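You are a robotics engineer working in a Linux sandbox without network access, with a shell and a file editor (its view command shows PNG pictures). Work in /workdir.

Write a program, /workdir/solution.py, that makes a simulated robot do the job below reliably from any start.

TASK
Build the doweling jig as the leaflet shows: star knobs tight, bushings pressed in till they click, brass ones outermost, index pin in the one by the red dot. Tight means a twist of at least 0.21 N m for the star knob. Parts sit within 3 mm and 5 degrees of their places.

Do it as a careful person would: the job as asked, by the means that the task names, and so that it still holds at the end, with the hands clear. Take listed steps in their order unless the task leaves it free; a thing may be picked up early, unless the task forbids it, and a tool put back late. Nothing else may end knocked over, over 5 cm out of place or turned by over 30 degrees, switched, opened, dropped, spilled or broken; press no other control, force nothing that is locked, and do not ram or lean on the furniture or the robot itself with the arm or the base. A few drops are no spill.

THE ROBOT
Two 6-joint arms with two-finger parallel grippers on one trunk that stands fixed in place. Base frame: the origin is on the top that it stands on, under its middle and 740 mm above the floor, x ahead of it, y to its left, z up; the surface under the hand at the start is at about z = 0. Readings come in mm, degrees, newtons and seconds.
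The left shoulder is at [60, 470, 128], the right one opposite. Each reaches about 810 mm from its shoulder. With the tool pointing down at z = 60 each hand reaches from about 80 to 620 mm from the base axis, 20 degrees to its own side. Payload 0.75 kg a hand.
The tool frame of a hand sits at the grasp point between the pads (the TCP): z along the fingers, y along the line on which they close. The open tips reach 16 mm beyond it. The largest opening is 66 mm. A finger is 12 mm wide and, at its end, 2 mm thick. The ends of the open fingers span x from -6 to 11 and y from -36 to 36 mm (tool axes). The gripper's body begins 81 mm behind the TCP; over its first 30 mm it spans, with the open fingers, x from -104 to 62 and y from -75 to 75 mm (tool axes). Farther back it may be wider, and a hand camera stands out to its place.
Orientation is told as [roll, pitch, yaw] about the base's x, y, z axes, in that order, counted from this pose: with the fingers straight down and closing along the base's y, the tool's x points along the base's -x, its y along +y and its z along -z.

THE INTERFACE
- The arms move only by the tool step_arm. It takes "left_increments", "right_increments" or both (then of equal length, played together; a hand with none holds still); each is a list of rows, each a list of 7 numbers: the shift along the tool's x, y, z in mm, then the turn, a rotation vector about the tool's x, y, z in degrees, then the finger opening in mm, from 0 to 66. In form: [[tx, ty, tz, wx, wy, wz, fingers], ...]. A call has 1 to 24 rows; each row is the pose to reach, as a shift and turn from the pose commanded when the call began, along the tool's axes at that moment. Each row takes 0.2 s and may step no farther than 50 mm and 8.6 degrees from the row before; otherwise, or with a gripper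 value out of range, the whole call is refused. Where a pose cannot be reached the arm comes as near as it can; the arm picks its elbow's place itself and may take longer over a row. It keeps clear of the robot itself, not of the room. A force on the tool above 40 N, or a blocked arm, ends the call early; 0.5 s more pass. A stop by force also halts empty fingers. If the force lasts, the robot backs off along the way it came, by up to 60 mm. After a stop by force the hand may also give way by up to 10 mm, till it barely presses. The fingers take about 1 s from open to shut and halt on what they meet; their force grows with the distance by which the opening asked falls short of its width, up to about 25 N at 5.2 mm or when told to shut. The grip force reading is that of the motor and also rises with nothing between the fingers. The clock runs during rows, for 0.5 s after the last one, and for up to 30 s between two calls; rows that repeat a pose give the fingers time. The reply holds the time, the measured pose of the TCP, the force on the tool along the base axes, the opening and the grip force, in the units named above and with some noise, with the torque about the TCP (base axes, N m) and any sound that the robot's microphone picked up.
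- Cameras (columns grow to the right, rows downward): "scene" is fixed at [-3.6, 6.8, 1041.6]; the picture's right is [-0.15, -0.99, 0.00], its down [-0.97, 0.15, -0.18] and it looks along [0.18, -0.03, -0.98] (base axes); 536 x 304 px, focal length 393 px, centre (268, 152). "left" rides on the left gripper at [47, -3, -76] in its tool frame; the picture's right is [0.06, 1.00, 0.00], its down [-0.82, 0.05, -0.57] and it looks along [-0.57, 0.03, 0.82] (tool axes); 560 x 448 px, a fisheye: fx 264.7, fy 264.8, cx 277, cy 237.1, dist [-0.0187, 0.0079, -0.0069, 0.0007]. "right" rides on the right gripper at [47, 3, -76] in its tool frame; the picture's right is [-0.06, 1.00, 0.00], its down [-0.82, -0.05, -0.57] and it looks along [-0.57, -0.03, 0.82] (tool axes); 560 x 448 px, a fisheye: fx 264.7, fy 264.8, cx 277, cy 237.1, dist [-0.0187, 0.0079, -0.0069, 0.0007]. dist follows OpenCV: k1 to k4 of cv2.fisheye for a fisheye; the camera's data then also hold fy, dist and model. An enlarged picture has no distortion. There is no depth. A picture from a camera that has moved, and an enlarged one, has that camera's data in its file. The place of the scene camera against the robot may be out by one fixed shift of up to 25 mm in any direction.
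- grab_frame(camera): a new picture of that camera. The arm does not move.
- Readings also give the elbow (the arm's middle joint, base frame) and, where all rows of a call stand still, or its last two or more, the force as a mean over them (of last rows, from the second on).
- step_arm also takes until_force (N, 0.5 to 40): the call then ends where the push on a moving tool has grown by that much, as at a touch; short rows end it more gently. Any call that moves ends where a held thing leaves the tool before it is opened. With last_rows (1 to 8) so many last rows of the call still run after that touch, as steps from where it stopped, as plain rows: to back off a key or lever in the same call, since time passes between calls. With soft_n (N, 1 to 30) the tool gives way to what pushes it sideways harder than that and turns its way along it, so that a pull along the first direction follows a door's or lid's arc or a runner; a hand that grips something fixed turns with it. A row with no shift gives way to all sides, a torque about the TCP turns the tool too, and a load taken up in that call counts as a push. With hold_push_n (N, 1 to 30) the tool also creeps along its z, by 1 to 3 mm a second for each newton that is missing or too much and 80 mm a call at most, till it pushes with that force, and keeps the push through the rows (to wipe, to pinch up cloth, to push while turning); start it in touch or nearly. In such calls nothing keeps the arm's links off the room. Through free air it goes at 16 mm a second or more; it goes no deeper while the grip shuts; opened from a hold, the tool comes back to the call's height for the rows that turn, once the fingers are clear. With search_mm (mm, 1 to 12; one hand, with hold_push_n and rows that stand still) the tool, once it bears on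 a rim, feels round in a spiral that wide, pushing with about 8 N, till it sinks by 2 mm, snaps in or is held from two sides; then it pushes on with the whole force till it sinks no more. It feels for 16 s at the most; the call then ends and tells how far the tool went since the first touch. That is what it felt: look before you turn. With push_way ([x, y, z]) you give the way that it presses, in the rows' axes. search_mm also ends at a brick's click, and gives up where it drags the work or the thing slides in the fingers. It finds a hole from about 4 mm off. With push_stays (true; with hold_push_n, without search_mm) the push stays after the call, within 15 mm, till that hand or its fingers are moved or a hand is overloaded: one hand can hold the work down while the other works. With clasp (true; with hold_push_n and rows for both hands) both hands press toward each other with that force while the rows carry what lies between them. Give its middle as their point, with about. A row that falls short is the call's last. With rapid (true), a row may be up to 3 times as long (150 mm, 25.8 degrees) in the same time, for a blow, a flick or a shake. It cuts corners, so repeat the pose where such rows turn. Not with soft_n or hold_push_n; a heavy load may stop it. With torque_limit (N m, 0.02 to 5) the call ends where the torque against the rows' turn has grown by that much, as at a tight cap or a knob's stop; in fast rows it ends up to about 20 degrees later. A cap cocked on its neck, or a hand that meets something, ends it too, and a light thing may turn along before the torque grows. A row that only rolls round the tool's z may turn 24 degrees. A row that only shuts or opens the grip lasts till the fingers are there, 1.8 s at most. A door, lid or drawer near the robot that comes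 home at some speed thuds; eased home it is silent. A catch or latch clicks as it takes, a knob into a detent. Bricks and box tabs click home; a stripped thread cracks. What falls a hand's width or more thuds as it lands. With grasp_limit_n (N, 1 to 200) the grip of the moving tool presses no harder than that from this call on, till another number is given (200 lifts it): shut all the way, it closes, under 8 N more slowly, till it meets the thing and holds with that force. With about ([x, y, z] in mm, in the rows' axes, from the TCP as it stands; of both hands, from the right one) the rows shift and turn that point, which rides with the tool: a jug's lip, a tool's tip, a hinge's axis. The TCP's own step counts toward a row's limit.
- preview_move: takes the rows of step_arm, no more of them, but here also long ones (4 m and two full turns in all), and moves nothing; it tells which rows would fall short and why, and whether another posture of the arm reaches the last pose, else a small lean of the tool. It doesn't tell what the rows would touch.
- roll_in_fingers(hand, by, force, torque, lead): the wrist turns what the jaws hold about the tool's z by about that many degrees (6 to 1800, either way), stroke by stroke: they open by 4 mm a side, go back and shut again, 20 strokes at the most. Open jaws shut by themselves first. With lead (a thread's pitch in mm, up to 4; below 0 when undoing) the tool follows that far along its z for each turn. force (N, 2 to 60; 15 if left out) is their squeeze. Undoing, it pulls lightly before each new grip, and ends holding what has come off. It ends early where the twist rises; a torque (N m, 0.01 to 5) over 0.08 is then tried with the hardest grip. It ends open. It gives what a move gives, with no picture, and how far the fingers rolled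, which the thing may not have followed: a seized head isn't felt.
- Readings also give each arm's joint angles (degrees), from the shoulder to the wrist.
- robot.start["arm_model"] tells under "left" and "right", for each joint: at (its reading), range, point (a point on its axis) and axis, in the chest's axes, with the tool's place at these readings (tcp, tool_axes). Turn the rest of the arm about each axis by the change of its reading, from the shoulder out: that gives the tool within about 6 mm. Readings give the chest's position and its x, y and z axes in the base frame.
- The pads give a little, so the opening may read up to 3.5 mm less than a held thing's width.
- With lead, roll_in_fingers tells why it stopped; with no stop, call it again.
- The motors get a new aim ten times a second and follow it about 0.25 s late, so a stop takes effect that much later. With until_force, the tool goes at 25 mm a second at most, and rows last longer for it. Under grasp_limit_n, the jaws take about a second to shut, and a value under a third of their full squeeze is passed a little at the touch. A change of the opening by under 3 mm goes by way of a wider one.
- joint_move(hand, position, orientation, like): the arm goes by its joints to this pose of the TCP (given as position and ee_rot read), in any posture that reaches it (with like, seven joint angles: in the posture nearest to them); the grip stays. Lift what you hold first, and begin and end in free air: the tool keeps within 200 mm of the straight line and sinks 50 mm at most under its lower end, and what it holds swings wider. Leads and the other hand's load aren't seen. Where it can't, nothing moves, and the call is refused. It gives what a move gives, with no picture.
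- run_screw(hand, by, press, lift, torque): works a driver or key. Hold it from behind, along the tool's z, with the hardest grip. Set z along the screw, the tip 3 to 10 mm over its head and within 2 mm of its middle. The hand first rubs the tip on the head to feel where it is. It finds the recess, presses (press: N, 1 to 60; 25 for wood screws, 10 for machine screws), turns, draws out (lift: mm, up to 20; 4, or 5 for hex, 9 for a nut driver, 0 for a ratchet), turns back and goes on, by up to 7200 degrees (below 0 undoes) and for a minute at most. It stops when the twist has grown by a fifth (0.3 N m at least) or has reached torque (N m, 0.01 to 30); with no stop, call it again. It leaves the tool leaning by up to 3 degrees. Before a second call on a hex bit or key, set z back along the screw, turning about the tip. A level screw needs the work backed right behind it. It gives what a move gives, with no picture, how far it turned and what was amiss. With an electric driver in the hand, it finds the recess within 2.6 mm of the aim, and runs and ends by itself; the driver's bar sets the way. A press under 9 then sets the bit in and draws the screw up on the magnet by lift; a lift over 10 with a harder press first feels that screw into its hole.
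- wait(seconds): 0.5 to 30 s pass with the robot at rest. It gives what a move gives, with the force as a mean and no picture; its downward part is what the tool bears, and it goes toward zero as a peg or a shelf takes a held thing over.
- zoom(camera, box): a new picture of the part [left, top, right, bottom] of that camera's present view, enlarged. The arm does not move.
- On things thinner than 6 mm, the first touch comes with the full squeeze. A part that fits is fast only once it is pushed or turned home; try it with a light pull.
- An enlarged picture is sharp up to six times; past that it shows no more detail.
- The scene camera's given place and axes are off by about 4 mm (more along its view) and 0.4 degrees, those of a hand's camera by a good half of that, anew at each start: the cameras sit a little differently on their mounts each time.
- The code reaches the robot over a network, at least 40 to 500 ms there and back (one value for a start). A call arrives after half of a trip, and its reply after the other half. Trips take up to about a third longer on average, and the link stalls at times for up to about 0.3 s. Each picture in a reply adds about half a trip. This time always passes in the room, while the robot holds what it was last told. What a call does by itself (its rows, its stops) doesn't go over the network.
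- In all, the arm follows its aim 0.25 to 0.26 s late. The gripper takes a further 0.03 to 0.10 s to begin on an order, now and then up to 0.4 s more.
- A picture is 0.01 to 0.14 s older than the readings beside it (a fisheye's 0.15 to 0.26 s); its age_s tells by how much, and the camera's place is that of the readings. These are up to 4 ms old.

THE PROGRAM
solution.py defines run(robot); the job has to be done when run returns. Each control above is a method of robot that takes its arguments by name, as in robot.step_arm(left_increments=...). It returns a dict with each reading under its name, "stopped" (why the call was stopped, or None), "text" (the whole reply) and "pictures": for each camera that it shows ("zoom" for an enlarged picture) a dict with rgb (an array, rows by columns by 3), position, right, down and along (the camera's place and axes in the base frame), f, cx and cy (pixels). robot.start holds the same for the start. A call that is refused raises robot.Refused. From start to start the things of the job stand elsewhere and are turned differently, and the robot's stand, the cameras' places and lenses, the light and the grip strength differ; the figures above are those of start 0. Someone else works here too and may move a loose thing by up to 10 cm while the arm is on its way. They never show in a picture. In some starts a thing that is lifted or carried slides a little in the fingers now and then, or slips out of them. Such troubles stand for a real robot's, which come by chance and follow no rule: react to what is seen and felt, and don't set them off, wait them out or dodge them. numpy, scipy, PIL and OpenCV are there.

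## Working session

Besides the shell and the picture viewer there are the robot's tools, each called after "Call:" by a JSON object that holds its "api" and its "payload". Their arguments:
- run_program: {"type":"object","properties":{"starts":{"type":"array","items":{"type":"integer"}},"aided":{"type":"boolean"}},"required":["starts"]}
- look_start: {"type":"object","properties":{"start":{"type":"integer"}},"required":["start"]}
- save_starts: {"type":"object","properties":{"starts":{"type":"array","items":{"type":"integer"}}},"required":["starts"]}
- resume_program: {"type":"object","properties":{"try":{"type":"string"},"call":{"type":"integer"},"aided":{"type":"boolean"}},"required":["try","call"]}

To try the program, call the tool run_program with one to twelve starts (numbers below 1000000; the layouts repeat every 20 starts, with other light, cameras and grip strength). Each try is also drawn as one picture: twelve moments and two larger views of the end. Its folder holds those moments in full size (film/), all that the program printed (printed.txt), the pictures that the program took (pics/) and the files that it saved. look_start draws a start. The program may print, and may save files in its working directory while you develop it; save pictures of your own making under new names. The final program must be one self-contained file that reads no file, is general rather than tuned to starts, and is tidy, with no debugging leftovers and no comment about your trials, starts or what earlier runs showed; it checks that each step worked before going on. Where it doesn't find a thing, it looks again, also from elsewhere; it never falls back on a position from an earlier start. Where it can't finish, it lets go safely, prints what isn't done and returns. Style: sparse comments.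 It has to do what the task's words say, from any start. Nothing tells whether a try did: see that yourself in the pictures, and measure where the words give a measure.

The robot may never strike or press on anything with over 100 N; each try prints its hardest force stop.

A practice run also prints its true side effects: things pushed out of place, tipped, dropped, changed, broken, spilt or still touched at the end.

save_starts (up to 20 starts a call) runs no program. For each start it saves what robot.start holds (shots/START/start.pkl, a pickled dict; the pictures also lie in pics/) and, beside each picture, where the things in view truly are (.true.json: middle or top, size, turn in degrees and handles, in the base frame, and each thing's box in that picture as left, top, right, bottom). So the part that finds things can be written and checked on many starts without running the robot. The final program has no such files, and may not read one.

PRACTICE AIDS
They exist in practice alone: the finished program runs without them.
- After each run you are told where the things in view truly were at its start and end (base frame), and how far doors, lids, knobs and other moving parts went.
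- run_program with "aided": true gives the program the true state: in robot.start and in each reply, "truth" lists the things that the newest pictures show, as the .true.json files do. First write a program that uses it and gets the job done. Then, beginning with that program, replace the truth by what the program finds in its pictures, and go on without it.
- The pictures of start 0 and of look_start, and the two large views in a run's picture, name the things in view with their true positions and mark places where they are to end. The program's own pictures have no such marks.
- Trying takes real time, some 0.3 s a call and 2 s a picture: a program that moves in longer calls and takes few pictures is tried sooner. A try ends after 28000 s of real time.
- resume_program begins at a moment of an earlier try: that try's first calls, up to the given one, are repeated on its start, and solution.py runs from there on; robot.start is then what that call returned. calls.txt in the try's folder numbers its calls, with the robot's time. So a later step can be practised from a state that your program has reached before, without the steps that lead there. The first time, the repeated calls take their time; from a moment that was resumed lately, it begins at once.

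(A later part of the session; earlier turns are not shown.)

```bash
cd /workdir; cat src/f_cell.py src/g_search.py src/h_move.py
```

```text
# ---------------------------------------------------------------- the cell

NUDGED = doubt([4, 4, 0.05], [0.02, 0.02, 3])
SLID = doubt([2.5, 0.4, 2.5], [1.5, 7, 3])
EXACT, FAIR, ROUGH = doubt(0.1, 0.03), doubt(0.5, 0.15), doubt(1.5, 0.4)


class Cell:
    """The robot, its cameras and the parts."""

    def __init__(self, robot):
        self.robot, self.belief, self.parts = robot, Belief(), []
        self.left, self.right = self.arms = [Arm(self, side) for side in ("left", "right")]
        self.fixtures = [(POLE, np.eye(4))] + [(ARM_BASE, flat(*arm.shoulder[:2], 0)) for arm in self.arms]
        self.wall, self.clicks = self.right.shoulder[1] - 85, 0

    def add(self, kind, name=None):
        self.parts.append(Part(self.belief, kind, name or kind.name))
        return self.parts[-1]

    def solids(self, skip=()):
        return self.fixtures + [(part.shape, part.T) for part in self.parts if part.placed and part not in skip]

    def call(self, name, **arguments):
        try:
            reply = getattr(self.robot, name)(**arguments)
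        except self.robot.Refused as refusal:
            raise Trouble(f"{name} was refused: {refusal}") from refusal
        if "left_position" in reply:
            for arm in self.arms:
                arm.read(reply)
            heard = reply["text"].partition("heard:")[2].partition("\n")[0]
            self.clicks += "snap" in heard or "click" in heard
        return reply

    def picture(self, arm, around=None):
        """A picture from a hand: the whole view, or one enlarged to hold these points."""
        if around is None:
            view = View(self.call("grab_frame", camera=arm.side)["pictures"][arm.side])
        else:
            lens = arm.fisheye
            uv = lens.project(apply(inv(arm.camera().T), around))
            half = np.clip(np.ptp(uv, axis=0).max() / 2 + 12, 48, 200)
            middle = np.clip((uv.min(0) + uv.max(0)) / 2, half, np.array([lens.w, lens.h]) - half)
            box = [int(x) for x in (*(middle - half), *(middle + half))]
            view = View(self.call("zoom", camera=arm.side, box=box)["pictures"]["zoom"])
        view.arm, view.q, view.white = arm, arm.q, arm.white
        view.opening = arm.opening + (1.5 if arm.held else 0)
        return view

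    def screen(self, view, skip=(), slack=-0.3):
        """A test for points, in the camera's frame, that the fingers or other things cover."""
        camera, mount = view.arm.camera(view.q).T, self.belief.value[view.arm.side, "mount"]
        others = Group([(shape, inv(camera) @ T) for shape, T in self.solids(skip)])
        return lambda X: behind_fingers(mount[:3, 3], apply(mount, X), view.opening) | others.hides(np.zeros(3), X, slack)

    def take_in(self, view, part, fit, noise=EXACT):
        self.belief.observe(lambda: view.arm.camera(view.q).inverse() @ part.frame(), fit.T, fit.H, fit.b, noise)

    def match(self, view, part, upset=None, least=0.5, noise=EXACT):
        """Refines a part's pose by its edges and its company's, allowing for an `upset` of it.
        False: it isn't there; None: it is out of view."""
        group = [part] + [other for other in part.company if other.known and other.root is part.root]
        shape = Group([(other.shape, inv(part.T) @ other.T) for other in group])
        guess, hidden = view.arm.camera(view.q).inverse() @ part.frame(), self.screen(view, group)
        cov = self.belief.cov(guess) + doubt(0.23, 0.04) + noise
        fit = best_fit(view, shape, guess.T, cov, hidden)
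        if fit is None:
            return None
        if upset is not None and (fit.quality < 0.88 or fit.surprise > 15):
            moves = guess.J[:, self.belief.rows[part.root]]
            other = best_fit(view, shape, guess.T, cov + moves @ upset @ moves.T, hidden)
            if other.bears_out(least) and other.merit > fit.merit + 0.05:
                self.belief.loosen(part.root, upset)
                fit = other
        if fit.bears_out(least):
            self.take_in(view, part, fit, noise)
        return fit.bears_out(least)

    def trial(self, view, kind, guess, noise, aimed=50.0, skip=()):
        """Fits a shape at a guessed frame whose bearing in this view is good to `aimed` mm."""
        seen = view.arm.camera(view.q).inverse() @ guess
        cov = self.belief.cov(seen) + noise
        ray, H = unit(inv(seen.T)[:3, 3]), np.zeros((6, 6))
        H[:3, :3] = (np.eye(3) - np.outer(ray, ray)) / aimed ** 2
        return best_fit(view, kind.shape, seen.T, cov, self.screen(view, skip), np.linalg.inv(np.linalg.inv(cov) + H))

    def find_fingers(self, view):
        """Learns from the fingertips how the camera sits on its hand."""
        def predict():
            return self.belief.frame((view.arm.side, "mount")).inverse()
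        guess = predict()
        fit = best_fit(view, finger_shape(view.opening), guess.T, self.belief.cov(guess) + doubt(0.2, 0.05),
                       lambda X: np.zeros(len(X), bool))
        if fit is not None and fit.bears_out(0.5):
            self.belief.observe(predict, fit.T, fit.H, fit.b, doubt(0.25, 0.3))


# ---------------------------------------------------------------- finding things

def ring(lx, ly, z, step):
    return Shape().box(lx, ly, z, z).edges(UP, step)[0][::2]


def grid(xs, ys, z):
    return np.stack(np.meshgrid(xs, ys, [z], indexing="ij"), -1)[:, :, 0]


def peaks(score, size, least, count):
    found = np.argwhere((score == ndimage.maximum_filter(score, size)) & (score > least))
    return sorted(map(tuple, found), key=lambda index: -score[index])[:count]


class Scan:
    """A wide picture, to be searched for what the known things do not explain."""

    def __init__(self, cell, view, skip=()):
        self.cell, self.view, self.skip = cell, view, skip
        self.refresh()
        bright, yellow, red = view.colours()
        light = bright / np.median(bright[self.free > 0])
        paper = np.clip((light - 1) / 0.25, -1, 1) + np.clip(yellow / 0.03 + 1, -1, 1)
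        features = {"shade": 0.5 * np.log(bright + 10), "yellow": 3 * yellow, "red": 3 * red, "paper": paper / 2,
                    "wood": np.clip(yellow / 0.06, -1, 1), "brown": np.clip(red / 0.08, -1, 1)}
        self.features = {name: image.astype(np.float16) for name, image in features.items()}

    def refresh(self):
        view = self.view
        self.camera = view.arm.camera(view.q).T
        uv = grid(np.arange(1, view.w, 4), np.arange(1, view.h, 4), 0)[..., :2].reshape(-1, 2)
        rays = view.rays(uv)
        sink = np.maximum(-rays @ self.camera[2, :3], 0.15)
        free = view.shows(uv, 6) & ~self.cell.screen(view, self.skip, -4)(rays * (self.camera[2, 3] / sink)[:, None])
        free = cv2.erode(free.reshape(-1, len(range(1, view.h, 4))).T.astype(np.float32), np.ones((2, 2)))
        self.free = cv2.resize(free, (view.w, view.h), interpolation=cv2.INTER_NEAREST)

    def at(self, X, names, reach):
        """These features at points of the room, and last whether the points are in sight."""
        image = np.dstack([self.features[name] * self.free for name in names] + [self.free]).astype(np.float32)
        near = np.linalg.norm((X - self.camera[:3, 3])[..., :2], axis=-1, keepdims=True) < reach
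        return self.view.sample(image, self.view.project(apply(inv(self.camera), X))) * near

    def specks(self, z=6.0):
        """Small things on the table: how plainly each shows, where it is, its hue and where it was seen from."""
        xs, ys = (c + np.arange(-420, 421, 2.0) for c in self.camera[:2, 3])
        image, score = self.at(grid(xs, ys, z), ["shade", "yellow", "red"], 410), 0
        for r in (3.5, 5.5, 8.0):
            inner, outer = cv2.GaussianBlur(image, (0, 0), 0.45 * r), cv2.GaussianBlur(image, (0, 0), 1.2)
            around = np.stack([np.roll(outer, np.rint((1.3 * r + 3) * np.array([np.cos(a), np.sin(a)])).astype(int),
                                       (0, 1)) for a in np.arange(12) * np.pi / 6])
            seen = around[..., 3] > 0.97
            contrast = np.sort(np.where(seen, np.linalg.norm((around - inner)[..., :3], axis=-1), 9), 0)[2]
            bare = np.where(seen, around[..., 1], 0).sum(0) < 0.03 * seen.sum(0)
            score = np.maximum(score, contrast * (inner[..., 3] > 0.97) * (seen.sum(0) > 7) * bare)
        found = []
        for i, j in peaks(score, 17, 0.15, 8):
            hue = "red" if image[i, j, 2] > 0.45 else "yellow" if image[i, j, 1] > 0.2 else "grey"
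            found.append((score[i, j], np.array([xs[i], ys[j], z]), hue, self.camera[:3, 3]))
        return found


def pooled(scans, X, name, reach):
    """A feature's mean over all scans that show the points, and whether any does."""
    total = sum(scan.at(X, [name], reach) for scan in scans)
    return total / np.maximum(total[..., 1:], 1)


def hunt(scans, name, inside, outside, yaws, reach=520.0, span=((-60, 620), (-600, 600)), step=4.0):
    """The places, best first, where a feature is high at the inside points and low at the outside ones."""
    pad = int(np.linalg.norm(outside[:, :2], axis=1).max() / step) + 2
    xs, ys = (np.arange(lo - pad * step, hi + pad * step, step) for lo, hi in span)
    layers = {z: pooled(scans, grid(xs, ys, z), name, reach) for z in {*inside[:, 2], *outside[:, 2]}}
    n, m, scores = len(xs) - 2 * pad, len(ys) - 2 * pad, []
    for yaw in yaws:
        score = 0
        for sign, points in ((1, inside), (-1, outside)):
            cells = np.rint(points @ yawed(yaw).T / step).astype(int) + pad
            total = sum(layers[z][i:i + n, j:j + m] for z, (i, j, _) in zip(points[:, 2], cells)) / len(points)
            score = score + np.where(total[..., 1] > 0.65, sign * total[..., 0] / (0.3 + 0.7 * total[..., 1]), -9)
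        scores.append(score)
    scores = np.array(scores)
    return [(scores[:, i, j].max(), flat(xs[i + pad], ys[j + pad], 0, yaws[scores[:, i, j].argmax()]))
            for i, j in peaks(scores.max(0), int(pad * 0.7) * 2 + 1, 0.6, 3)]


def hunt_slabs(scans, name, lx, ly, top):
    inside = np.vstack([ring(lx - 10, ly - 10, z, lx / 8) for z in (0.2 * top, 0.8 * top)])
    outside = ring(lx + 12 + top, ly + 12 + top, top / 2, lx / 16)
    return hunt(scans, name, inside, outside, np.arange(0, 180, 4))


def hunt_leaflets(scans):
    sides = [(0, y, z) for z in (10, 70, 140) for y in (-1, 1)]
    inside = apply(SLOPE, [(0, y, z) for z in (6, 70, 140) for y in np.linspace(-203, 203, 9)])
    outside = np.vstack([[(-8, y, 0) for y in np.linspace(-200, 200, 14)],
                         *(apply(SLOPE, np.multiply(sides, [1, y, 1])) for y in (219, 235))])
    return hunt(scans, "paper", inside.round(), outside.round(), np.arange(-30, 31, 2), 700, ((280, 640), (-400, 900)))


# ---------------------------------------------------------------- moving about

CRUISE, FAR_EDGE = 84.0, 600.0
OPEN_SPOTS = list(product((210.0, 290.0), (0.0, -130.0, 130.0, -250.0, 250.0)))
LEANS = (0, 10, -10, 20, -20, 30, -30, 45, -45)
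UNFIT = 90.0


class Mover(Cell):
    """Chooses poses and ways that keep the hands clear of things."""

    def room(self, X, skip=()):
        """How far each point keeps from the things and the walls."""
        room = np.minimum(X[..., 1] - self.wall, FAR_EDGE - X[..., 0])
        for shape, T in self.solids(skip):
            room = np.minimum(room, shape.distance(apply(inv(T), X)))
        return room

    def costs(self, arm, poses, opening, skip=()):
        """How awkward these poses of the hand are; from UNFIT on they won't do."""
        hand = hand_cloud(opening)
        X = np.array([apply(T, hand) for T in poses])
        room = np.minimum(self.room(X, skip), 4 * X[..., 2] + 4).min(1)
        slack = np.array([arm.slack(T) for T in poses])
        roll = np.array([max(abs(arm.roll(T)), abs(arm.posture(T)[3])) for T in poses])
        lean = np.array([180 - tilt_of(T) for T in poses])
        forearm = np.array([np.linspace(arm.posture(T)[0], apply(T, [0, 0, -HAND]), 9) for T in poses])
        missed = [sum(25 if differ(T, other, 70, 40) else 75 for other in arm.missed if apart(T, other) < 40) for T in poses]
        return (2.5 * lack(room, 9) + 0.3 * lack(slack, 20) + 0.02 * roll + 0.5 * lean + missed
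                + 100 * ((room < 1) | (slack < 0) | (roll > 164) | (lean > 62) | (POLE.distance(forearm).min(1) < 50)))

    def travel(self, arm, goal, opening=None):
        self.park(self.left if arm is self.right else self.right)
        self.cross(arm, goal, opening)

    def park(self, arm):
        if not arm.parked:
            self.cross(arm, facing([310, np.sign(arm.shoulder[1]) * 410, 215], 0))
        arm.parked = True

    def cross(self, arm, goal, opening=None):
        """Up, across and down to the goal."""
        X, start, arm.parked = hand_cloud(max(arm.asked, opening or 0)), arm.T, False
        if arm.held:
            X = np.vstack([X, apply(arm.held.local, arm.held.shape.cloud())])
        a, b = (arm.eased(raised(T, lack(apply(T, X)[:, 2].min(), CRUISE))) for T in (start, goal))
        routes = [[start, goal]] * bool(apart(start, goal) < 70) + [[start, a, b, goal]]
        for spot in sorted(OPEN_SPOTS, key=lambda p: apart(flat(*p, 0), a) + apart(flat(*p, 0), b)):
            p = [*spot, max(a[2, 3], b[2, 3])]
            routes.append([start, a, *(facing(p, arm.bearing(p) + arm.roll(T)) for T in (a, b)), b, goal])
        best = None
        for route in routes:
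            path = [start] + [arm.eased(T) for A, B in pairwise(route) for T in arm.line(A, B)[1:]]
            room = self.room(np.array([apply(T, X) for T in path]), [arm.held]).min(1)
            squeeze = lack(room.min(), min(room[0] - 2, room[-1] - 2, 12))
            if best is None or squeeze < best[0] - 1:
                best = squeeze, path
            if not squeeze:
                break
        arm.follow(best[1], opening=opening, rest=2)
        if np.linalg.norm(gap(arm.T, best[1][-1])[:3]) > 12:
            arm.missed.append(goal)
            raise Trouble(f"the {arm.side} arm fell short of {goal[:3, 3].round()}")

    def overlook(self, arm, X, z):
        """Takes the hand to about this height, where its camera sees the points well."""
        middle, poses, extra = X.mean(0), [], []
        inward = unit([250 - middle[0], 0.5 * arm.shoulder[1] - middle[1], 0])
        for shift, roll in product((0, 50, 110), range(-135, 136, 45)):
            p = np.array([*middle[:2], z]) + shift * inward
            heading = arm.bearing(p) + roll
            poses.append(arm.eased(facing(p + 20 * yawed(heading)[:, 0], heading)))
            seen = apply(inv(poses[-1]), X)
            shown = arm.fisheye.shows(arm.fisheye.project(apply(inv(arm.mount), seen)), 12)
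            shown &= ~behind_fingers(arm.mount[:3, 3], seen, arm.opening if arm.held else OPEN)
            extra.append(0.15 * shift + 60 * (1 - shown.mean()) + 0.02 * abs(roll - arm.roll(arm.T)))
        costs = self.costs(arm, poses, OPEN, [arm.held]) + extra
        self.travel(arm, poses[costs.argmin()], None if arm.held else OPEN)

    def nearest_arm(self, p):
        holding = [arm for arm in self.arms if arm.held and np.linalg.norm((p - arm.shoulder)[:2]) < 640]
        return min(holding or self.arms, key=lambda arm: np.linalg.norm(p - arm.shoulder))

    def best_turn(self, arm, part, grip, target):
        """The cost and the turn about its own axis with which a part, gripped so, is best set at the target."""
        turns = range(0, 360, part.kind.period if part.kind.big else 15)
        poses = [target @ flat(0, 0, part.kind.clearance(grip) + 0.5, deg) @ inv(grip) for deg in turns]
        costs = self.costs(arm, poses, part.kind.opening, [part])
        return costs.min(), turns[costs.argmin()]

    def best_grasp(self, part, target, most):
        """The arm and the grip, leaning by `most` at the most, that serve best to take a part to the target, or None."""
        kind, T, options = part.kind, part.T, []
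        level, tips = np.arctan2(T[2, 1], T[2, 0]) / DEG * (tilt_of(T) > 40), hand_cloud(kind.opening)[:12]
        for arm, lean in product(self.arms, (lean for lean in LEANS if abs(lean) <= most)):
            if np.linalg.norm((T[:3, 3] - arm.shoulder)[:2]) > 720 or any(cost < abs(lean) for cost, *_ in options):
                continue
            turns = level + np.arange(0, 360, min(kind.period, 180) or 15)
            poses = [T @ flat(0, 0, 0, deg) @ inv(kind.grip(lean)) for deg in turns]
            X = np.array([apply(P, tips) for P in poses])
            lifts = np.minimum(lack(np.minimum(self.room(X, [part]), X[..., 2]).min(1), 1.3), 4)
            poses = [raised(P, mm) for P, mm in zip(poses, lifts)]
            costs = self.costs(arm, poses, kind.opening, [part]) + [40 * abs(P[2, 1]) * (not kind.big) for P in poses]
            for k in np.argsort(costs)[:1 + kind.big]:
                grip = inv(poses[k]) @ T
                onward = self.best_turn(arm, part, grip, target)[0] if costs[k] < UNFIT else UNFIT
                if onward < UNFIT:
                    options.append((costs[k] + onward, arm, grip))
        return min(options, key=lambda option: option[0])[1:] if options else None
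```

```bash
cd /workdir; cat src/i_find.py
```

```text
# ---------------------------------------------------------------- looking round

VANTAGES = [(300, 400, 105), (170, 130, 70), (330, 300, 20), (250, 130, -30), (60, 160, -80), (200, 200, -115)]
# The plate on its rests, on the bench, leaning on a thing or on top of one: height, rolls, spread.
PLATE_LIES = [(21, [0], doubt([50, 50, 4], [6, 2.5, 4])), (PLATE_H, [0], doubt([50, 50, 0.3], [0.3, 0.3, 4])),
              (27, [-30, 30], doubt([50, 50, 5], [8, 4, 4])), (45, [0], doubt([50, 50, 9], [10, 7, 4]))]
BENCH_X, BENCH_Y = np.arange(-100, 640, 4.0), np.arange(-620, 620, 4.0)


def bench_cell(p):
    return round((p[0] - BENCH_X[0]) / 4), round((p[1] - BENCH_Y[0]) / 4)


class Finder(Mover):
    """Finds the parts, and learns from them how the hands truly stand."""

    def __init__(self, robot):
        super().__init__(robot)
        self.block, self.fence, self.plate, self.stand, self.pin = map(self.add, (BLOCK, FENCE, PLATE, STAND, PIN))
        self.washers, self.knobs = [self.add(WASHER) for _ in range(2)], [self.add(KNOB) for _ in range(2)]
        self.steel = [self.add(BUSHING, "steel bushing") for _ in STEEL_X]
        self.brass = [self.add(BUSHING, "brass bushing") for _ in BRASS_X]
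        self.clutter = np.zeros((len(BENCH_X), len(BENCH_Y)), bool)

    @property
    def jig(self):
        """The part that shows where the jig is."""
        return self.plate if self.plate.known and self.plate.parent is self.fence else self.fence

    def vantage(self, arm, x, y, roll):
        side = np.sign(arm.shoulder[1])
        p = [x, side * y, 290]
        self.travel(arm, arm.eased(facing(p, arm.bearing(p) + side * roll)), None if arm.held else OPEN)
        return self.picture(arm)

    def survey(self):
        slabs, scans = (self.block, self.fence, self.plate), []
        for arm in (self.right, self.left):
            for vantage in VANTAGES:
                view = self.vantage(arm, *vantage)
                if vantage is VANTAGES[0]:
                    self.find_fingers(view)
                for part in slabs:
                    if part.known:
                        self.match(view, part, least=0.85, noise=ROUGH)
                scans.append(Scan(self, view))
                for part in slabs:
                    if not part.known:
                        self.spot_slab(scans[-1], part, 0.9, ROUGH)
        for scan, part in product(scans[::-1], slabs):
            if part.known:
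                self.match(scan.view, part, least=0.85, noise=FAIR)
        self.map_bench(scans)
        for part in slabs:
            self.locate(part)
        self.clutter |= self.footprint(PLATE, self.plate.T)
        self.find_washers(scans)
        self.find_bushings()
        self.find_loose(scans, [part for part in (*self.knobs, self.pin) if not part.known])

    def map_bench(self, scans):
        """Notes the leaflets, the wall and the wooden rests."""
        for scan in scans:
            scan.refresh()
        self.fixtures += [(LEAFLET, T) for score, T in hunt_leaflets(scans) if score > 0.8]
        for scan in scans:
            scan.refresh()
        ys = np.arange(-520, -900, -6.0)
        total = pooled(scans[:len(VANTAGES)], grid(np.arange(200, 520, 8.0), ys, 0), "wood", 600).sum(0)
        tone = total[:, 0] / (total[:, 1] + 1e-3)
        self.wall = min(self.wall, ys[np.argmax(tone > tone[0] / 2)] + 20)
        wood, seen = np.moveaxis(pooled(scans, grid(BENCH_X, BENCH_Y, 8), "wood", 330), 2, 0)
        self.clutter = ndimage.binary_opening((seen > 0.9) & (wood > np.median(wood[seen > 0.9]) + 0.5), np.ones((2, 2)))

    @staticmethod
    def footprint(kind, T):
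        return kind.shape.distance(apply(inv(T), grid(BENCH_X, BENCH_Y, T[2, 3] - 3))) < 2

    def spot_slab(self, scan, part, least, noise=EXACT):
        """Looks for the block, the stand, the fence or the plate in one wide picture."""
        face = self.jig if part is self.fence else part
        kind, on_part = face.kind, np.eye(4) if face is part else face.local
        lies = [(kind.height if face is part else FENCE_H + PLATE_H, [0], doubt([50, 50, 0.2], [0.1, 0.1, 4]))]
        if part is self.plate:
            lies = PLATE_LIES[:1 if part.last is None else None]
        lx, ly, _ = 2 * kind.shape.boxes[0][1]
        found = []
        for top, rolls, spread in lies:
            for score, T in hunt_slabs([scan], "brown" if kind is PLATE else "wood", lx, ly, top):
                if part.last is not None and abs(yaw_of(inv(part.last) @ T)) > 90:
                    T = T @ flat(0, 0, 0, 180)
                for deg, roll in product(range(0, kind.period, 180), rolls * bool(score > 1.0)):
                    guess = raised(T, top) @ pose(R=yawed(deg) @ turn([roll * DEG, 0, 0]))
                    found.append((self.trial(scan.view, kind, guess, spread, 8), guess, spread))
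        fit, guess, spread = max((entry for entry in found if entry[0]), key=lambda entry: entry[0].merit, default=[None] * 3)
        if fit and fit.bears_out(least - 0.1 * (face is not part)):
            part.put(None, guess @ inv(on_part), spread)
            self.take_in(scan.view, face, fit, noise)
            scan.refresh()
        elif fit and fit.bears_out(0.65):
            part.last = scan.camera @ fit.T

    def face_plate(self, view):
        """Only its holes tell which way round the plate lies."""
        straight, turned = (self.trial(view, PLATE, self.plate.frame() @ flat(0, 0, 0, deg), doubt(2, 1), skip=[self.plate])
                            for deg in (0, 180))
        if straight and turned and turned.quality > straight.quality + 0.08:
            self.plate.turn(180)

    def adopt(self, view, part, parent, guesses, spread, least):
        """Takes the part to be at the best of these poses on its parent, if the picture bears that out."""
        best = 0
        for T in guesses:
            axes = adjoint(pose(R=T[:3, :3].T))
            own = axes @ spread @ axes.T
            fit = self.trial(view, part.kind, parent.frame() @ T if parent else Frame(T), own)
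            if fit and fit.bears_out(least) and fit.count > 25 and fit.merit > best:
                if self.may_be(view, part, view.arm.camera(view.q).T @ fit.T):
                    best, found = fit.merit, (T, own, fit)
        if best:
            part.put(parent, *found[:2])
            self.take_in(view, part, found[2])
        return part.known

    def may_be(self, view, part, T):
        """A part's outline counts only where no other small part is known, and the pin's only where it is red."""
        others = [other for other in self.parts if other.placed and other is not part and not other.kind.big]
        if not part.kind.big and any(np.linalg.norm((other.T - T)[:3, 3]) < 9 for other in others):
            return False
        return part.kind is not PIN or np.median(self.tint(view, T @ pose(PIN.mark), [2])[1]) > 0.1

    def tint(self, view, T, radii):
        """Yellowness and redness on rings round a part's top."""
        X = [r * yawed(deg)[0] for r in radii for deg in range(0, 360, 15)]
        uv = view.project(apply(inv(view.arm.camera(view.q).T) @ T, X))
        return view.sample(np.dstack(view.colours()[1:]), uv[None])[0].T

    def find_washers(self, scans):
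        for _, T in hunt_slabs(scans, "wood", 90, 40, STAND.height):
            guess = raised(T, STAND.height)
            arm, X = self.nearest_arm(T[:3, 3]), apply(guess, 1.3 * STAND.shape.cloud())
            self.overlook(arm, X, 150)
            view = self.picture(arm, X)
            if self.adopt(view, self.stand, None, [guess], doubt([8, 8, 0.3], [0.1, 0.1, 5]), 0.6):
                for washer, x in zip(self.washers, PEGS_X):
                    self.adopt(view, washer, self.stand, [pose([x, 0, PEG_H])], doubt([1, 1, 0.5], 1), 0.5)
                return

    def find_bushings(self):
        """Sorts the bushings in the block by colour. Glare bleaches brass, so it may take several views."""
        arm, bushings = self.nearest_arm(self.block.T[:3, 3]), self.steel + self.brass
        seats, play = [pose([x, y, HEAD_H]) for x, y in POCKETS], doubt([0.5, 0.5, 0.3], 1)
        quality, top, whole = np.zeros((3, len(seats)))
        for shift in (0, -60, 60):
            self.overlook(arm, self.block.cloud() + shift * self.block.T[:3, 0], 190)
            self.sight(arm, self.block)
            view = self.picture(arm, self.block.cloud())
            self.match(view, self.block)
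            for k, seat in enumerate(seats):
                head = pose([*seat[:2, 3], PIN_STANDS - 0.7])
                if np.median(self.tint(view, self.block.T @ head, [3])[1]) > 0.15:
                    if not self.pin.known:
                        self.adopt(view, self.pin, self.block, [head], doubt([0.7, 0.7, 1], 1.5), 0.4)
                    continue
                fit = self.trial(view, BUSHING, self.block.frame() @ seat, play, skip=bushings)
                if fit and fit.count > 25 and fit.quality > 0.4:
                    quality[k] = max(quality[k], fit.quality)
                    top[k] = max(top[k], np.median(self.tint(view, self.block.T @ seat, [6.3])[0]))
                    whole[k] = max(whole[k], np.percentile(self.tint(view, self.block.T @ seat, [3, 4.5, 6, 7.5])[0], 80))
            filled = sorted(np.argsort(-quality)[:len(bushings)], key=lambda k: top[k] + whole[k])
            print("   pockets", quality.round(2).tolist(), top.round(2).tolist(), whole.round(2).tolist())
            if quality[filled].min() > 0.55 and np.diff((top + whole)[filled])[len(self.steel) - 1] > 0.2:
                break
        for part, k in zip(bushings, filled):
            if quality[k]:
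                part.put(self.block, seats[k], play)

    def find_loose(self, scans, parts):
        """Looks closely at the specks in these scans till the parts are found."""
        for scan in scans:
            scan.refresh()
        tried, wooden = [], ndimage.binary_dilation(self.clutter, iterations=5)
        for _, p, hue, eye in sorted((speck for scan in scans for speck in scan.specks()), key=lambda speck: -speck[0]):
            wanted = [part for part in parts if not part.known and (part.kind is PIN) == (hue == "red")]
            if not (wanted and -50 < p[0] < 560 and abs(p[1]) < 560) or len(tried) > 3 + len(parts):
                continue
            part, kind, arm = wanted[0], wanted[0].kind, self.nearest_arm(p)
            guesses = []
            for T in kind.standing() + kind.lying() * (part.last is not None):
                mark = apply(T, kind.mark)
                guesses.append(pose(eye + (p - eye) * (mark - eye)[2] / (p - eye)[2] - mark) @ T)
            p = apply(guesses[-1], kind.mark)
            if self.room(p) < 3 or any(np.linalg.norm((p - other)[:2]) < 25 for other in tried):
                continue
            if hue != "yellow" or (part in self.brass and not wooden[bench_cell(p)]):
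                tried.append(p)
                self.overlook(arm, ball(p, 30), 150)
                view = self.picture(arm, np.vstack([ball(apply(T, kind.mark), 42) for T in guesses]))
                self.adopt(view, part, None, guesses, doubt([9, 9, 0.5], [2.5, 2.5, 8]), 0.55 if part.last is None else kind.plain)

    def find_near(self, part):
        """Looks for a part that stuck near where it was last."""
        arm, X = self.nearest_arm(part.last[:3, 3]), apply(part.last, part.shape.cloud())
        self.overlook(arm, X, part.last[2, 3] + 110)
        view = self.picture(arm, np.vstack([ball(p, 20) for p in X]))
        guesses = [raised(part.last, -mm) for mm in (0, 15, 30) if part.last[2, 3] - mm > part.kind.height]
        self.adopt(view, part, None, guesses, doubt([3, 3, 6], [5, 4, 2]), max(part.kind.plain, 0.6 + 0.18 * part.kind.big))

    def find_atop(self, part):
        """Looks for a small part that fell on the jig, the block or the stand."""
        kind = part.kind
        poses = sum(map(kind.standing, kind.stows), kind.standing())
        for base in sorted((self.jig, self.block, self.stand), key=lambda base: apart(base.T, part.last)):
            if part.known or not base.placed:
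                continue
            arm, (lx, ly, _) = self.nearest_arm(base.T[:3, 3]), base.shape.boxes[0][1]
            self.overlook(arm, base.cloud(), base.T[2, 3] + 130)
            self.sight(arm, base)
            for x in np.linspace(-lx, lx, 2 * round(lx / 35) + 1)[1::2]:
                if not part.known:
                    view = self.picture(arm, ball(apply(base.T, [x, 0, 10]), 60))
                    spots = product((x - 17, x + 17), np.linspace(-ly, ly, 2 * round(ly / 17) + 1)[1::2], [0])
                    guesses = [pose(spot) @ T for spot in spots for T in poses]
                    self.adopt(view, part, base, guesses, doubt([10, 10, 0.5], [1, 1, 8]), max(kind.plain, 0.7))
            if part.known:
                part.hand_to(None, EXACT)

    def find(self, part):
        """Looks for a lost part where it was last, then from all round."""
        p = np.array([250.0, 0, 0]) if part.last is None else part.last[:3, 3]
        arms = sorted(self.arms, key=lambda arm: arm is not self.nearest_arm(p))
        if part.last is not None and part.kind.entry and p[2] < 100:
            self.find_near(part)
        for arm, vantage in [(arms[0], None), *product(arms, VANTAGES)]:
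            if part.known:
                return
            if vantage:
                view = self.vantage(arm, *vantage)
            else:
                self.overlook(arm, ball(p * [1, 1, 0], 120), 250)
                view = self.picture(arm)
            if part.kind.big:
                on_top = part is self.plate or (part is self.fence and self.jig is self.plate)
                self.spot_slab(Scan(self, view, self.parts * on_top), part, 0.82 if vantage else 0.72)
            else:
                self.find_loose([Scan(self, view)], [part])
                if not vantage and part.last is not None:
                    self.find_atop(part)
        if not part.known:
            raise Trouble(f"the {part.name} is nowhere to be seen")

    def locate(self, part):
        if not part.placed:
            self.find(part.root if part.known else part)

    def close_up(self, arm, part):
        return self.picture(arm, None if part.kind.big else np.vstack([ball(p, 9) for p in part.cloud()]))

    def sight(self, arm, part):
        """Makes sure that a part is where it is thought to be, and measures it."""
        view = self.close_up(arm, part)
        if not self.match(view, part, NUDGED):
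            (part.root if part.kind.big else part).lose()
            raise Trouble(f"the {part.name} is not where it was")
        return view
```

```bash
cd /workdir; cat src/j_job.py
```

```text
# ---------------------------------------------------------------- the job

TRIES = 8
TIGHT, NEARLY_HOME, WIDE = 0.35, 1400, 54.0
FINGERTIP = np.array([0, 0, TIP_Z])
PLAY = {PLATE: doubt([0.3, 0.3, 0.2], [0.2, 0.1, 0.15]), WASHER: doubt(0.3, 0.5), KNOB: doubt([0.3, 0.3, 1], [0.5, 0.5, 15]),
        BUSHING: doubt([0.15, 0.15, 0.5], 0.5), PIN: doubt([0.2, 0.2, 1.5], 0.7)}


class Job(Finder):
    """The steps of the leaflet."""

    def __init__(self, robot):
        super().__init__(robot)
        self.plate.seat = pose([0, -STUD_Y, PLATE_H])
        for washer, knob, x in zip(self.washers, self.knobs, (STUD_X, -STUD_X)):
            washer.seat = pose([x, 0, PLATE_H + WASHER.height])
            knob.seat = raised(washer.seat, KNOB.height)
        for bushing, x in zip(self.steel + self.brass, STEEL_X + BRASS_X):
            bushing.seat = self.plate.seat @ pose([x, SEAT_Y, HEAD_H])
        self.pin.seat = raised(min(self.brass, key=lambda bushing: abs(bushing.seat[0, 3] - DOT_X)).seat, PIN_STANDS)

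    def free_map(self, skip):
        """How far each spot of the bench lies from what stands on it."""
        taken = self.clutter | np.any([self.room(grid(BENCH_X, BENCH_Y, z), skip) < 2 for z in (6, 18, 35)], 0)
        return 4 * ndimage.distance_transform_edt(~taken)

    def choose_site(self):
        """A pose for the fence where both hands reach the studs and the knobs can be turned."""
        sites = [flat(x, y, FENCE_H, deg) for x, y, deg in product(range(170, 340, 8), range(-104, 105, 8), range(0, 360, 10))]
        sites = np.array([self.fence.T, self.fence.T @ flat(0, 0, 0, 180)] + sites)
        outline = [(x, y, 0) for x in np.linspace(-130, 130, 14) for y in (-40, -11, 18)]
        X = np.array([(STUD_X, 0, 0), (-STUD_X, 0, 0)] + outline) @ sites[:, :3, :3].transpose(0, 2, 1) + sites[:, None, :3, 3]
        cells = [(X[..., 0] - BENCH_X[0]) / 4, (X[..., 1] - BENCH_Y[0]) / 4]
        low = ndimage.map_coordinates(self.free_map([self.fence]), cells, order=1).min(1)
        high = self.room(X[:, :2] + [0, 0, 135]).min(1)
        left, right = (np.linalg.norm((X - arm.shoulder)[..., :2], axis=2) for arm in self.arms)
        costs = (2 * lack(low, 28) + 40 * lack(low, 10) + 0.7 * lack(high, 140) + 10 * lack(high, 105)
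                 + lack(540, right[:, :2].max(1)) + 10 * lack(564, right[:, :2].max(1)) + 0.1 * right[:, 2:].mean(1)
                 + 0.5 * lack(555, left[:, :2].max(1)) + 10 * lack(600, left[:, :2].max(1)))
        costs[:2] -= 15
        k = costs.argmin()
        print("   site", k, sites[k][:2, 3], round(yaw_of(sites[k])), "cost %.0f low %.0f high %.0f left %.0f right %.0f" % (costs[k], low[k], high[k], left[k, :2].max(), right[k, :2].max()))
        return sites[k]

    def free_spot(self, arm, part):
        """A pose on the bench where the part can be put down and taken up again at ease."""
        X = grid(BENCH_X, BENCH_Y, 0)
        reach = np.linalg.norm((X - arm.shoulder)[..., :2], axis=2)
        need = np.linalg.norm(part.shape.cloud()[:, :2], axis=1).max() + 35
        costs = (5 * lack(self.free_map([part]), need) + lack(self.room(X + [0, 0, 120], [part]), 140) + lack(reach, 290)
                 + lack(480, reach) + 5 * lack(450, abs(X[..., 1])) + 0.05 * np.linalg.norm(X - part.T[:3, 3], axis=2))
        return flat(*X.reshape(-1, 3)[costs.argmin(), :2], part.kind.height, yaw_of(part.T))

    # ---- taking up and putting down

    def fetch(self, part, target):
        """The arm that holds the part in a way that serves for the target. That may take a stop on the bench."""
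        if part.held:
            arm = part.parent
            if part.kind.suits(part.local) and self.best_turn(arm, part, part.local, target)[0] < UNFIT:
                return arm
            self.put_down(arm, self.free_spot(arm, part))
        self.locate(part)
        if self.best_grasp(part, target, part.kind.lean) is None:
            spot = self.free_spot(self.nearest_arm(part.T[:3, 3]), part)
            self.put_down(self.take(part, spot, max(LEANS)), spot)
        arm = self.take(part, target, part.kind.lean)
        if not part.kind.suits(part.local):
            raise Trouble(f"the {part.name} sits badly in the fingers")
        return arm

    def seize(self, part, target, lean):
        kind, grasp = part.kind, self.best_grasp(part, target, lean)
        if grasp is None:
            part.lose()
            raise Trouble(f"no hand can take the {part.name} to its place")
        arm, grip = grasp
        if not kind.big:
            deg = np.arctan2(-grip[1, 0], grip[1, 1]) / DEG
            deg -= wrap(deg, kind.period) if kind.period else 0
            part.turn(deg)
            grip = grip @ flat(0, 0, 0, deg)

        def goal(mm=0.0):
            return raised(part.T @ inv(grip), mm)
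        planned = goal()
        self.travel(arm, goal(kind.depth + 20), kind.opening)
        if part.parent in (self.block, self.fence):
            self.sight(arm, self.jig if part.parent is self.fence else self.block)
        view = self.sight(arm, part)
        if part is self.plate:
            self.face_plate(view)
        if differ(planned, goal(), 15, 15):
            raise Trouble(f"the {part.name} lies otherwise than it seemed")
        over = arm.eased(goal(kind.depth + 6))
        arm.follow(arm.line(arm.T, over) + arm.line(over, arm.short_of(goal(), 5))[1:], 12)
        arm.aim(goal(), FINGERTIP, 0.6)
        for _ in range(2):
            if arm.T[2, 3] > goal(1)[2, 3]:
                arm.dip(goal(), FINGERTIP, touching=True)
        miss = gap(goal(), arm.T)
        if np.linalg.norm(miss[:3]) > 4:
            raise Trouble(f"the fingers did not get round the {part.name}")
        arm.fingers(0)
        if not arm.grips(kind):
            arm.fingers(kind.opening)
            part.lose()
            raise Trouble(f"the fingers missed the {part.name}")
        part.hand_to(arm, doubt([0.7, 0.7 + abs(miss[1]), 0.7], [1, 2, 2]))
        arm.held = part
        return arm

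    def take(self, part, target, lean):
        arm, part.fast = self.seize(part, target, lean), False
        arm.rise(part.kind.draw + 6, 8, rest=2)
        self.check_grip(arm)
        return arm

    def check_grip(self, arm, around=()):
        """Measures how the held part lies between the fingers."""
        part = arm.held
        part.loosen([0.15, 0.1, 0.15], [0.2, 0.5, 0.2])
        view = self.picture(arm, None if part.kind.big else np.vstack([*(ball(p, 5) for p in part.cloud()), *around]))
        if not arm.grips(part.kind) or not (self.match(view, part, SLID) or self.match(view, part, 6 * SLID)):
            self.shed(arm)
            raise Trouble(f"the {part.name} has slipped in the fingers")
        return view

    def shed(self, arm):
        """Frees the hand of its part, however that lies between the fingers."""
        part = arm.held
        if arm.grips(part.kind):
            p = self.free_spot(arm, part)[:3, 3] + (TIP_Z - part.kind.depth) * UP
            low = arm.eased(facing(p, arm.bearing(p) + arm.roll(arm.T)))
            self.travel(arm, raised(low, 45))
            arm.go(low, 5, touching=True)
        self.let_go(arm)
        part.lose()

    def let_go(self, arm):
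        part = arm.held
        part.hand_to(None, doubt([1, 1, 2], 1))
        arm.held = None
        arm.fingers(part.kind.opening)

    def put_down(self, arm, target):
        part = arm.held
        deg = self.best_turn(arm, part, part.local, target)[1]

        def goal(mm):
            return raised(target @ flat(0, 0, 0, deg) @ inv(part.local), mm)
        self.travel(arm, goal(45))
        self.check_grip(arm)
        low = part.kind.clearance(part.local)
        for mm, pace in ((low + 6, 8), (low - 2, 3)):
            arm.go(goal(mm), pace, touching=True)
            if arm.T[2, 3] > goal(mm + 6)[2, 3]:
                self.clutter |= self.footprint(part.kind, target)
                raise Trouble(f"something lies under the {part.name}")
        self.let_go(arm)
        part.rests()
        arm.rise(part.kind.depth + 25, rest=2)
        self.sight(arm, part)

    # ---- fitting

    def sight_studs(self, arm, over):
        """The held plate would hide the fence from above, so each stud is looked at from beside it."""
        aside = 80 * np.sign(over[:3, 1] @ (arm.shoulder - over[:3, 3]))
        for along in (90, -70):
            views = [arm.eased(raised(over @ pose([along, aside, 0]), mm)) for mm in (0, 40, 80)]
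            X = np.vstack([hand_cloud(OPEN), apply(arm.held.local, PLATE.shape.cloud())])
            self.travel(arm, max(views, key=lambda T: min(self.room(apply(T, X), [arm.held]).min(), 10)))
            self.sight(arm, self.fence)

    def place(self, part):
        self.locate(self.jig)
        return self.fence.T @ part.seat

    def home(self, arm, mm=0.0):
        """The tool's pose that holds its part so high above the seat."""
        return raised(self.fence.T @ arm.held.seat @ inv(arm.held.local), mm)

    def height(self, arm):
        foot = apply(arm.held.local, [0, 0, -arm.held.kind.height])
        return (apply(arm.T, foot) - apply(self.home(arm), foot))[2]

    def seated(self, part, aside, above):
        """Whether a part that no hand holds sticks in its seat, give or take so many millimetres."""
        self.locate(part)
        off = inv(self.place(part)) @ part.T
        if part.held or np.linalg.norm(off[:2, 3]) > aside or off[2, 3] > above or tilt_of(off) > 2 * aside:
            return False
        part.hand_to(self.fence, EXACT)
        return True

    def turn_seat(self, part):
        if not part.kind.big:
            part.seat = flat(*part.seat[:3, 3], yaw_of(inv(self.fence.T) @ part.T))

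    def take_seated(self, part):
        """Takes hold of a part that must not be pulled, as it could lift the jig."""
        arm, part.fast = self.seize(part, self.place(part), part.kind.lean), True
        self.turn_seat(part)
        return arm

    def enter(self, arm, deg=None):
        """Lines the held part up with its seat, turned by `deg`, and starts it in."""
        part, kind = arm.held, arm.held.kind
        if deg is None:
            deg = self.best_turn(arm, part, part.local, self.place(part))[1]
        part.seat = part.seat @ flat(0, 0, 0, deg)

        def goal(mm=0.0):
            return self.home(arm, kind.entry + mm)

        def check(around=()):
            grip, view = part.local, self.check_grip(arm, around)
            if differ(grip, part.local, 5, 5) or not kind.suits(part.local):
                raise Trouble(f"the {part.name} has slid in the fingers")
            return view
        if kind.big:
            self.sight_studs(arm, goal(24))
            self.travel(arm, arm.eased(goal(40)))
            check()
        else:
            self.travel(arm, arm.eased(goal(24)))
            self.sight(arm, self.jig)
        arm.go(arm.short_of(goal(), 7), 12, rest=2)
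        self.match(check([ball(apply(self.place(part), [0, 0, -kind.height / 2]), 24)]), self.jig)
        foot = apply(part.local, [0, 0, -kind.height])
        if differ(arm.T, arm.short_of(goal(), 7), 4, 1.5 if kind.big else 3.5) or self.height(arm) < kind.entry + 2:
            arm.go(arm.short_of(goal(), 7), 6)
        arm.aim(goal(), foot, 0.45 if kind.big else 0.35, 0.2 if kind.big else 3)
        report(arm, goal(), foot, "aimed")
        arm.dip(goal(-3.5), foot, touching=True)
        report(arm, goal(), foot, "dipped")
        if kind is KNOB:
            check()
            if np.linalg.norm((apply(arm.T, foot) - apply(goal(), foot))[:2]) > 1.5:
                raise Trouble("the star knob missed its stud")
            return
        for mm in (1.0, 1.9):
            if self.height(arm) > kind.entry - 2.2:
                arm.wiggle(goal(), foot, mm, 6 if kind.big else 3)
                report(arm, goal(), foot, "wiggled")
        if self.height(arm) > kind.entry - 2:
            self.fence.loosen([1, 1, 0], [0, 0, 0.5])
            raise Trouble(f"the {part.name} did not go in")

    def lower(self, arm):
        """Lowers a part that has started in, with a wiggle where it sticks. A small one slides the last bit by itself."""
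        part, kind = arm.held, arm.held.kind
        foot, low = apply(part.local, [0, 0, -kind.height]), kind.clearance(part.local)
        low = low if kind.big else max(low + 0.5, kind.entry - 8)
        for mm in (0, 1.2, 2.2):
            if mm:
                self.check_grip(arm)
                arm.wiggle(self.home(arm, low), foot, mm, 3)
            if kind.big:
                arm.go(self.home(arm, low - 1.2), 3.5, touching=True)
            else:
                arm.dip(self.home(arm, low), foot, touching=True)
            report(arm, self.home(arm, low), foot, "down")
            if self.height(arm) < low + (2.5 if kind.big else 3.5):
                return
        self.fence.loosen([2, 2, 0], [0, 0, 1])
        raise Trouble(f"the {part.name} sticks")

    def leave(self, arm, mm=0.0):
        """Lets a part go in its seat, which it may still be `mm` short of."""
        part = arm.held
        self.turn_seat(part)
        self.let_go(arm)
        part.put(self.fence, raised(part.seat, mm / 2), PLAY[part.kind] + doubt([0, 0, mm / 2], 0))
        self.fence.loosen([1, 1, 0], [0, 0, 0.5])
        arm.rise(part.kind.depth + 18, 8, rest=2)

    def inspect(self, part):
        """Looks, if need be from a second place, whether a part that was let go sits in its seat."""
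        arm = min(self.arms, key=lambda arm: np.linalg.norm((arm.T - part.T)[:3, 3]))
        for again in (np.linalg.norm((arm.T - part.T)[:3, 3]) > 60, True):
            if again:
                arm = self.nearest_arm(part.T[:3, 3])
                self.overlook(arm, part.cloud(), part.T[2, 3] + 75)
            if not part.kind.big:
                self.sight(arm, self.jig)
            if self.match(self.close_up(arm, part), part, NUDGED if part.kind.big else None, 0.75 if part.kind.big else 0.6):
                print("   height %.1f" % (part.local[2, 3] - part.seat[2, 3]))
                if self.seated(part, 4, 2.5):
                    return
        part.lose()
        raise Trouble(f"the {part.name} does not sit in its place")

    def lay_fence(self):
        for part in (self.fence, self.pin, *self.knobs):
            self.locate(part)
        site = self.choose_site()
        if self.fence.parent or apart(site, self.fence.T) > 1 or abs(wrap(yaw_of(inv(site) @ self.fence.T), 180)) > 1:
            self.put_down(self.fetch(self.fence, site), site)
        if abs(yaw_of(inv(site) @ self.fence.T)) > 90:
            self.fence.turn(180)

    def fit_loose(self, part):
        """Fits a part that only has to be lowered into place."""
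        if not self.seated(part, 4, 2.5):
            arm = self.fetch(part, self.place(part))
            self.enter(arm)
            self.lower(arm)
            self.leave(arm)
        self.inspect(part)

    def fit_plate(self, plate):
        """A plate that has fallen against the fence can be gripped only once the fence is out of the way."""
        self.locate(plate)
        if plate.parent is None and not self.seated(plate, 4, 2.5) and not self.best_grasp(plate, self.place(plate), PLATE.lean):
            self.lay_fence()
        self.fit_loose(plate)
        plate.company.append(self.fence)

    def fit_washer(self, washer):
        self.fit_loose(washer)
        self.plate.company.append(washer)

    def sweep(self, arm):
        """The widest range of the wrist's roll in which the hand turns its knob freely."""
        p, rolls = self.place(arm.held)[:3, 3], np.arange(-160, 161, 10)
        X = np.array([apply(facing(p, arm.bearing(p) + roll), hand_cloud(WIDE)) for roll in rolls])
        runs, count = ndimage.label(self.room(X, [arm.held, *self.washers]).min(1) > 4)
        free = max((rolls[runs == k] for k in range(1, count + 1)), key=len, default=[0])
        if np.ptp(free) < 70:
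            raise Trouble("there is no room to turn the knob")
        return free[0], free[-1]

    def lifts_jig(self, arm):
        """A light pull. The jig rises with a knob that has taken the thread, and so keeps its place in the picture."""
        span, low = np.arange(-40, 40, 0.4), arm.T
        X = apply(self.place(arm.held), grid(span, span, -KNOB.height - WASHER.height))
        before = self.picture(arm, ball(arm.held.T[:3, 3], 36))
        for mm in (5, 8):
            if arm.T[2, 3] < low[2, 3] + 3:
                arm.dip(raised(low, mm), FINGERTIP, touching=True)
        after = self.picture(arm, ball(arm.held.T[:3, 3], 36))
        kept, sunk = (apply(inv(arm.camera(view.q).T), X) for view in (before, after))
        hidden, seen = self.screen(after, [self.plate, self.fence, *self.washers], -2), self.plate.shape.distance(apply(inv(self.plate.T), X)) < 4
        for P in (kept, sunk):
            seen &= after.shows(after.project(P)) & ~hidden(P.reshape(-1, 3)).reshape(seen.shape)
        tones = before.sample(before.tones, before.project(kept))
        rose, stayed = (abs(after.sample(after.tones, after.project(P)) - tones)[seen].sum() for P in (kept, sunk))
        print("   pull %.1f rose %.2f stayed %.2f n %d" % (arm.T[2, 3] - low[2, 3], rose / seen.sum(), stayed / seen.sum(), seen.sum()))
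        arm.dip(raised(low, -0.5), FINGERTIP, touching=True)
        return rose < stayed

    def start_knob(self, arm, low, high):
        """Sets the held knob on its stud and gives it a first turn. Let go before it is fast, it would topple."""
        knob, p = arm.held, self.place(arm.held)[:3, 3]
        self.enter(arm, yaw_of(inv(self.place(knob)) @ facing(p, arm.bearing(p) + high - 4) @ knob.local))
        knob.turned = min(arm.roll(arm.T) - low, 299)
        arm.spin(knob.turned, 22, lead=knob.turned / 360 * PITCH)
        if not self.lifts_jig(arm):
            arm.spin(-knob.turned - 4, 22)
            raise Trouble("the star knob did not take the thread")

    def fit_knob(self, knob):
        started = self.seated(knob, 12, KNOB.entry + 7)
        arm = self.take_seated(knob) if started else self.fetch(knob, self.place(knob))
        low, high = self.sweep(arm)
        if not started:
            self.start_knob(arm, low, high)
        knob.fast = True
        self.belief.loosen(self.fence, adjoint(knob.seat) @ doubt([1.5, 1.5, 0], [0, 0, 3]) @ adjoint(knob.seat).T)
        tight = self.tighten(arm, low, high)
        if not NEARLY_HOME <= knob.turned <= 2 * NEARLY_HOME:
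            self.unscrew(arm, low, high)
            raise Trouble("the star knob did not take the thread")
        self.leave(arm)
        if not tight:
            raise Trouble("the star knob is not yet tight")
        with suppress(Trouble):
            self.sight(arm, self.jig)

    def regrip(self, arm, deg):
        """Takes the knob anew, whole lobes farther round and at the height that its thread has led it to."""
        rise = lack(arm.held.turned / 360 * PITCH, KNOB.entry - 1) - self.height(arm)
        arm.anchor = arm.anchor + arm.to_go(raised(arm.T, 0.6 * rise), FINGERTIP) * SHOULDER
        arm.hover(then=WIDE, rest=2)
        arm.spin(np.fix(deg / 60) * 60, then=0)
        print("   regrip", arm.T[:3, 3], "rise %.1f" % rise, arm.opening, "idle", round(arm.twist, 2), arm.force)
        if arm.opening < 0.75 * KNOB.width:
            raise Trouble("the fingers have lost the star knob")

    def tighten(self, arm, low, high):
        """Turns the held knob down stroke by stroke. Near the end the hand bears on it, or the jig would turn along."""
        knob, steps, bearing, arm.anchor = arm.held, 0, 0, arm.q
        while not (steps > 1 and arm.twist > TIGHT):
            roll = arm.roll(arm.T)
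            if knob.turned > 2 * NEARLY_HOME or steps > 16:
                return False
            push = 10 + steps // 4 * 4 if steps or knob.turned + roll - low > NEARLY_HOME else 0
            if roll - low < 12:
                self.regrip(arm, roll - high - 5)
                bearing, steps = 0, min(steps, 1)
                continue
            if push != bearing:
                arm.hover(push=push)
                bearing = push
            if steps:
                arm.spin(3, 1.5)
                steps = steps + 1 if steps < 4 or arm.twist > 0.12 else 0
                print("   step %.2f" % arm.twist, arm.force, arm.T[:3, 3])
            else:
                deg = min(roll - low, 299)
                if arm.spin(deg, 13 if push else 22, lead=deg / 360 * PITCH, torque_limit=0.1)["stopped"]:
                    steps, bearing = 1, 0
                print("   stroke", round(knob.turned + roll - arm.roll(arm.T)), arm.T[:3, 3], "twist %.2f" % arm.twist, arm.force)
            knob.turned += roll - arm.roll(arm.T)
        print("   tight after", round(knob.turned))
        return True

    def unscrew(self, arm, low, high):
        knob = arm.held
        knob.turned = min(knob.turned, 1.3 * NEARLY_HOME)
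        while knob.turned > -200:
            if high - arm.roll(arm.T) < 12:
                self.regrip(arm, arm.roll(arm.T) - low + 5)
            stroke = min(high - arm.roll(arm.T), 299)
            arm.spin(-stroke, 15, lead=-stroke / 360 * PITCH)
            knob.turned -= stroke
        knob.turned, knob.fast = 0.0, False

    def fit_bushing(self, bushing):
        pressed, clicks = bushing.fast, self.clicks
        if self.seated(bushing, 8, 7):
            arm = self.take_seated(bushing)
        else:
            arm, pressed = self.fetch(bushing, self.place(bushing)), False
            self.enter(arm)
        bushing.fast = True
        for push in (0, 6, 12, 20):
            if self.clicks > clicks or not arm.grips(BUSHING):
                break
            with suppress(Trouble):
                arm.go(self.home(arm, 0 if push else 3), 2 if push else 3, push=push, touching=True)
            report(arm, self.home(arm), FINGERTIP, "push %d" % push)
        print("   click", self.clicks - clicks)
        if self.clicks == clicks and not (pressed and self.height(arm) < 1):
            raise Trouble(f"the {bushing.name} did not click")
        with suppress(Trouble):
            self.leave(arm)

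    # ---- the whole

    def recover(self):
        """Notes what has left the fingers and takes the hands up."""
        self.call("wait", seconds=0.5)
        for arm in self.arms:
            if arm.held and arm.held.fast:
                self.leave(arm, 6)
            if arm.held and not arm.grips(arm.held.kind):
                self.shed(arm)
            if arm.T[2, 3] < 130:
                arm.rise(30, 8)

    def persist(self, step, *arguments):
        for attempt in range(TRIES):
            try:
                if attempt:
                    self.recover()
                return step(*arguments)
            except Trouble as trouble:
                if attempt == TRIES - 1:
                    raise
                print(f"Trying again: {trouble}.")

    def withdraw(self):
        for arm in sorted(self.arms, key=lambda arm: arm.parked):
            for _ in range(3):
                with suppress(Trouble):
                    if arm.held:
                        self.recover()
                    if arm.held:
                        self.shed(arm)
                    self.park(arm)

    def steps(self):
        fitting = [(self.fit_plate, [self.plate]), (self.fit_washer, self.washers), (self.fit_knob, self.knobs),
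                   (self.fit_bushing, self.steel + self.brass), (self.fit_loose, [self.pin])]
        return ([("looking round", self.survey), ("fence", self.lay_fence)]
                + [(part.name, fit, part) for fit, parts in fitting for part in parts])


def run(robot):
    job = Job(robot)
    steps = job.steps()
    try:
        while steps:
            job.persist(*steps[0][1:])
            steps.pop(0)
        print("The jig is built.")
    except Trouble as trouble:
        print(f"Stopped: {trouble}. Not done: {', '.join(step[0] for step in steps)}.")
    job.withdraw()
```

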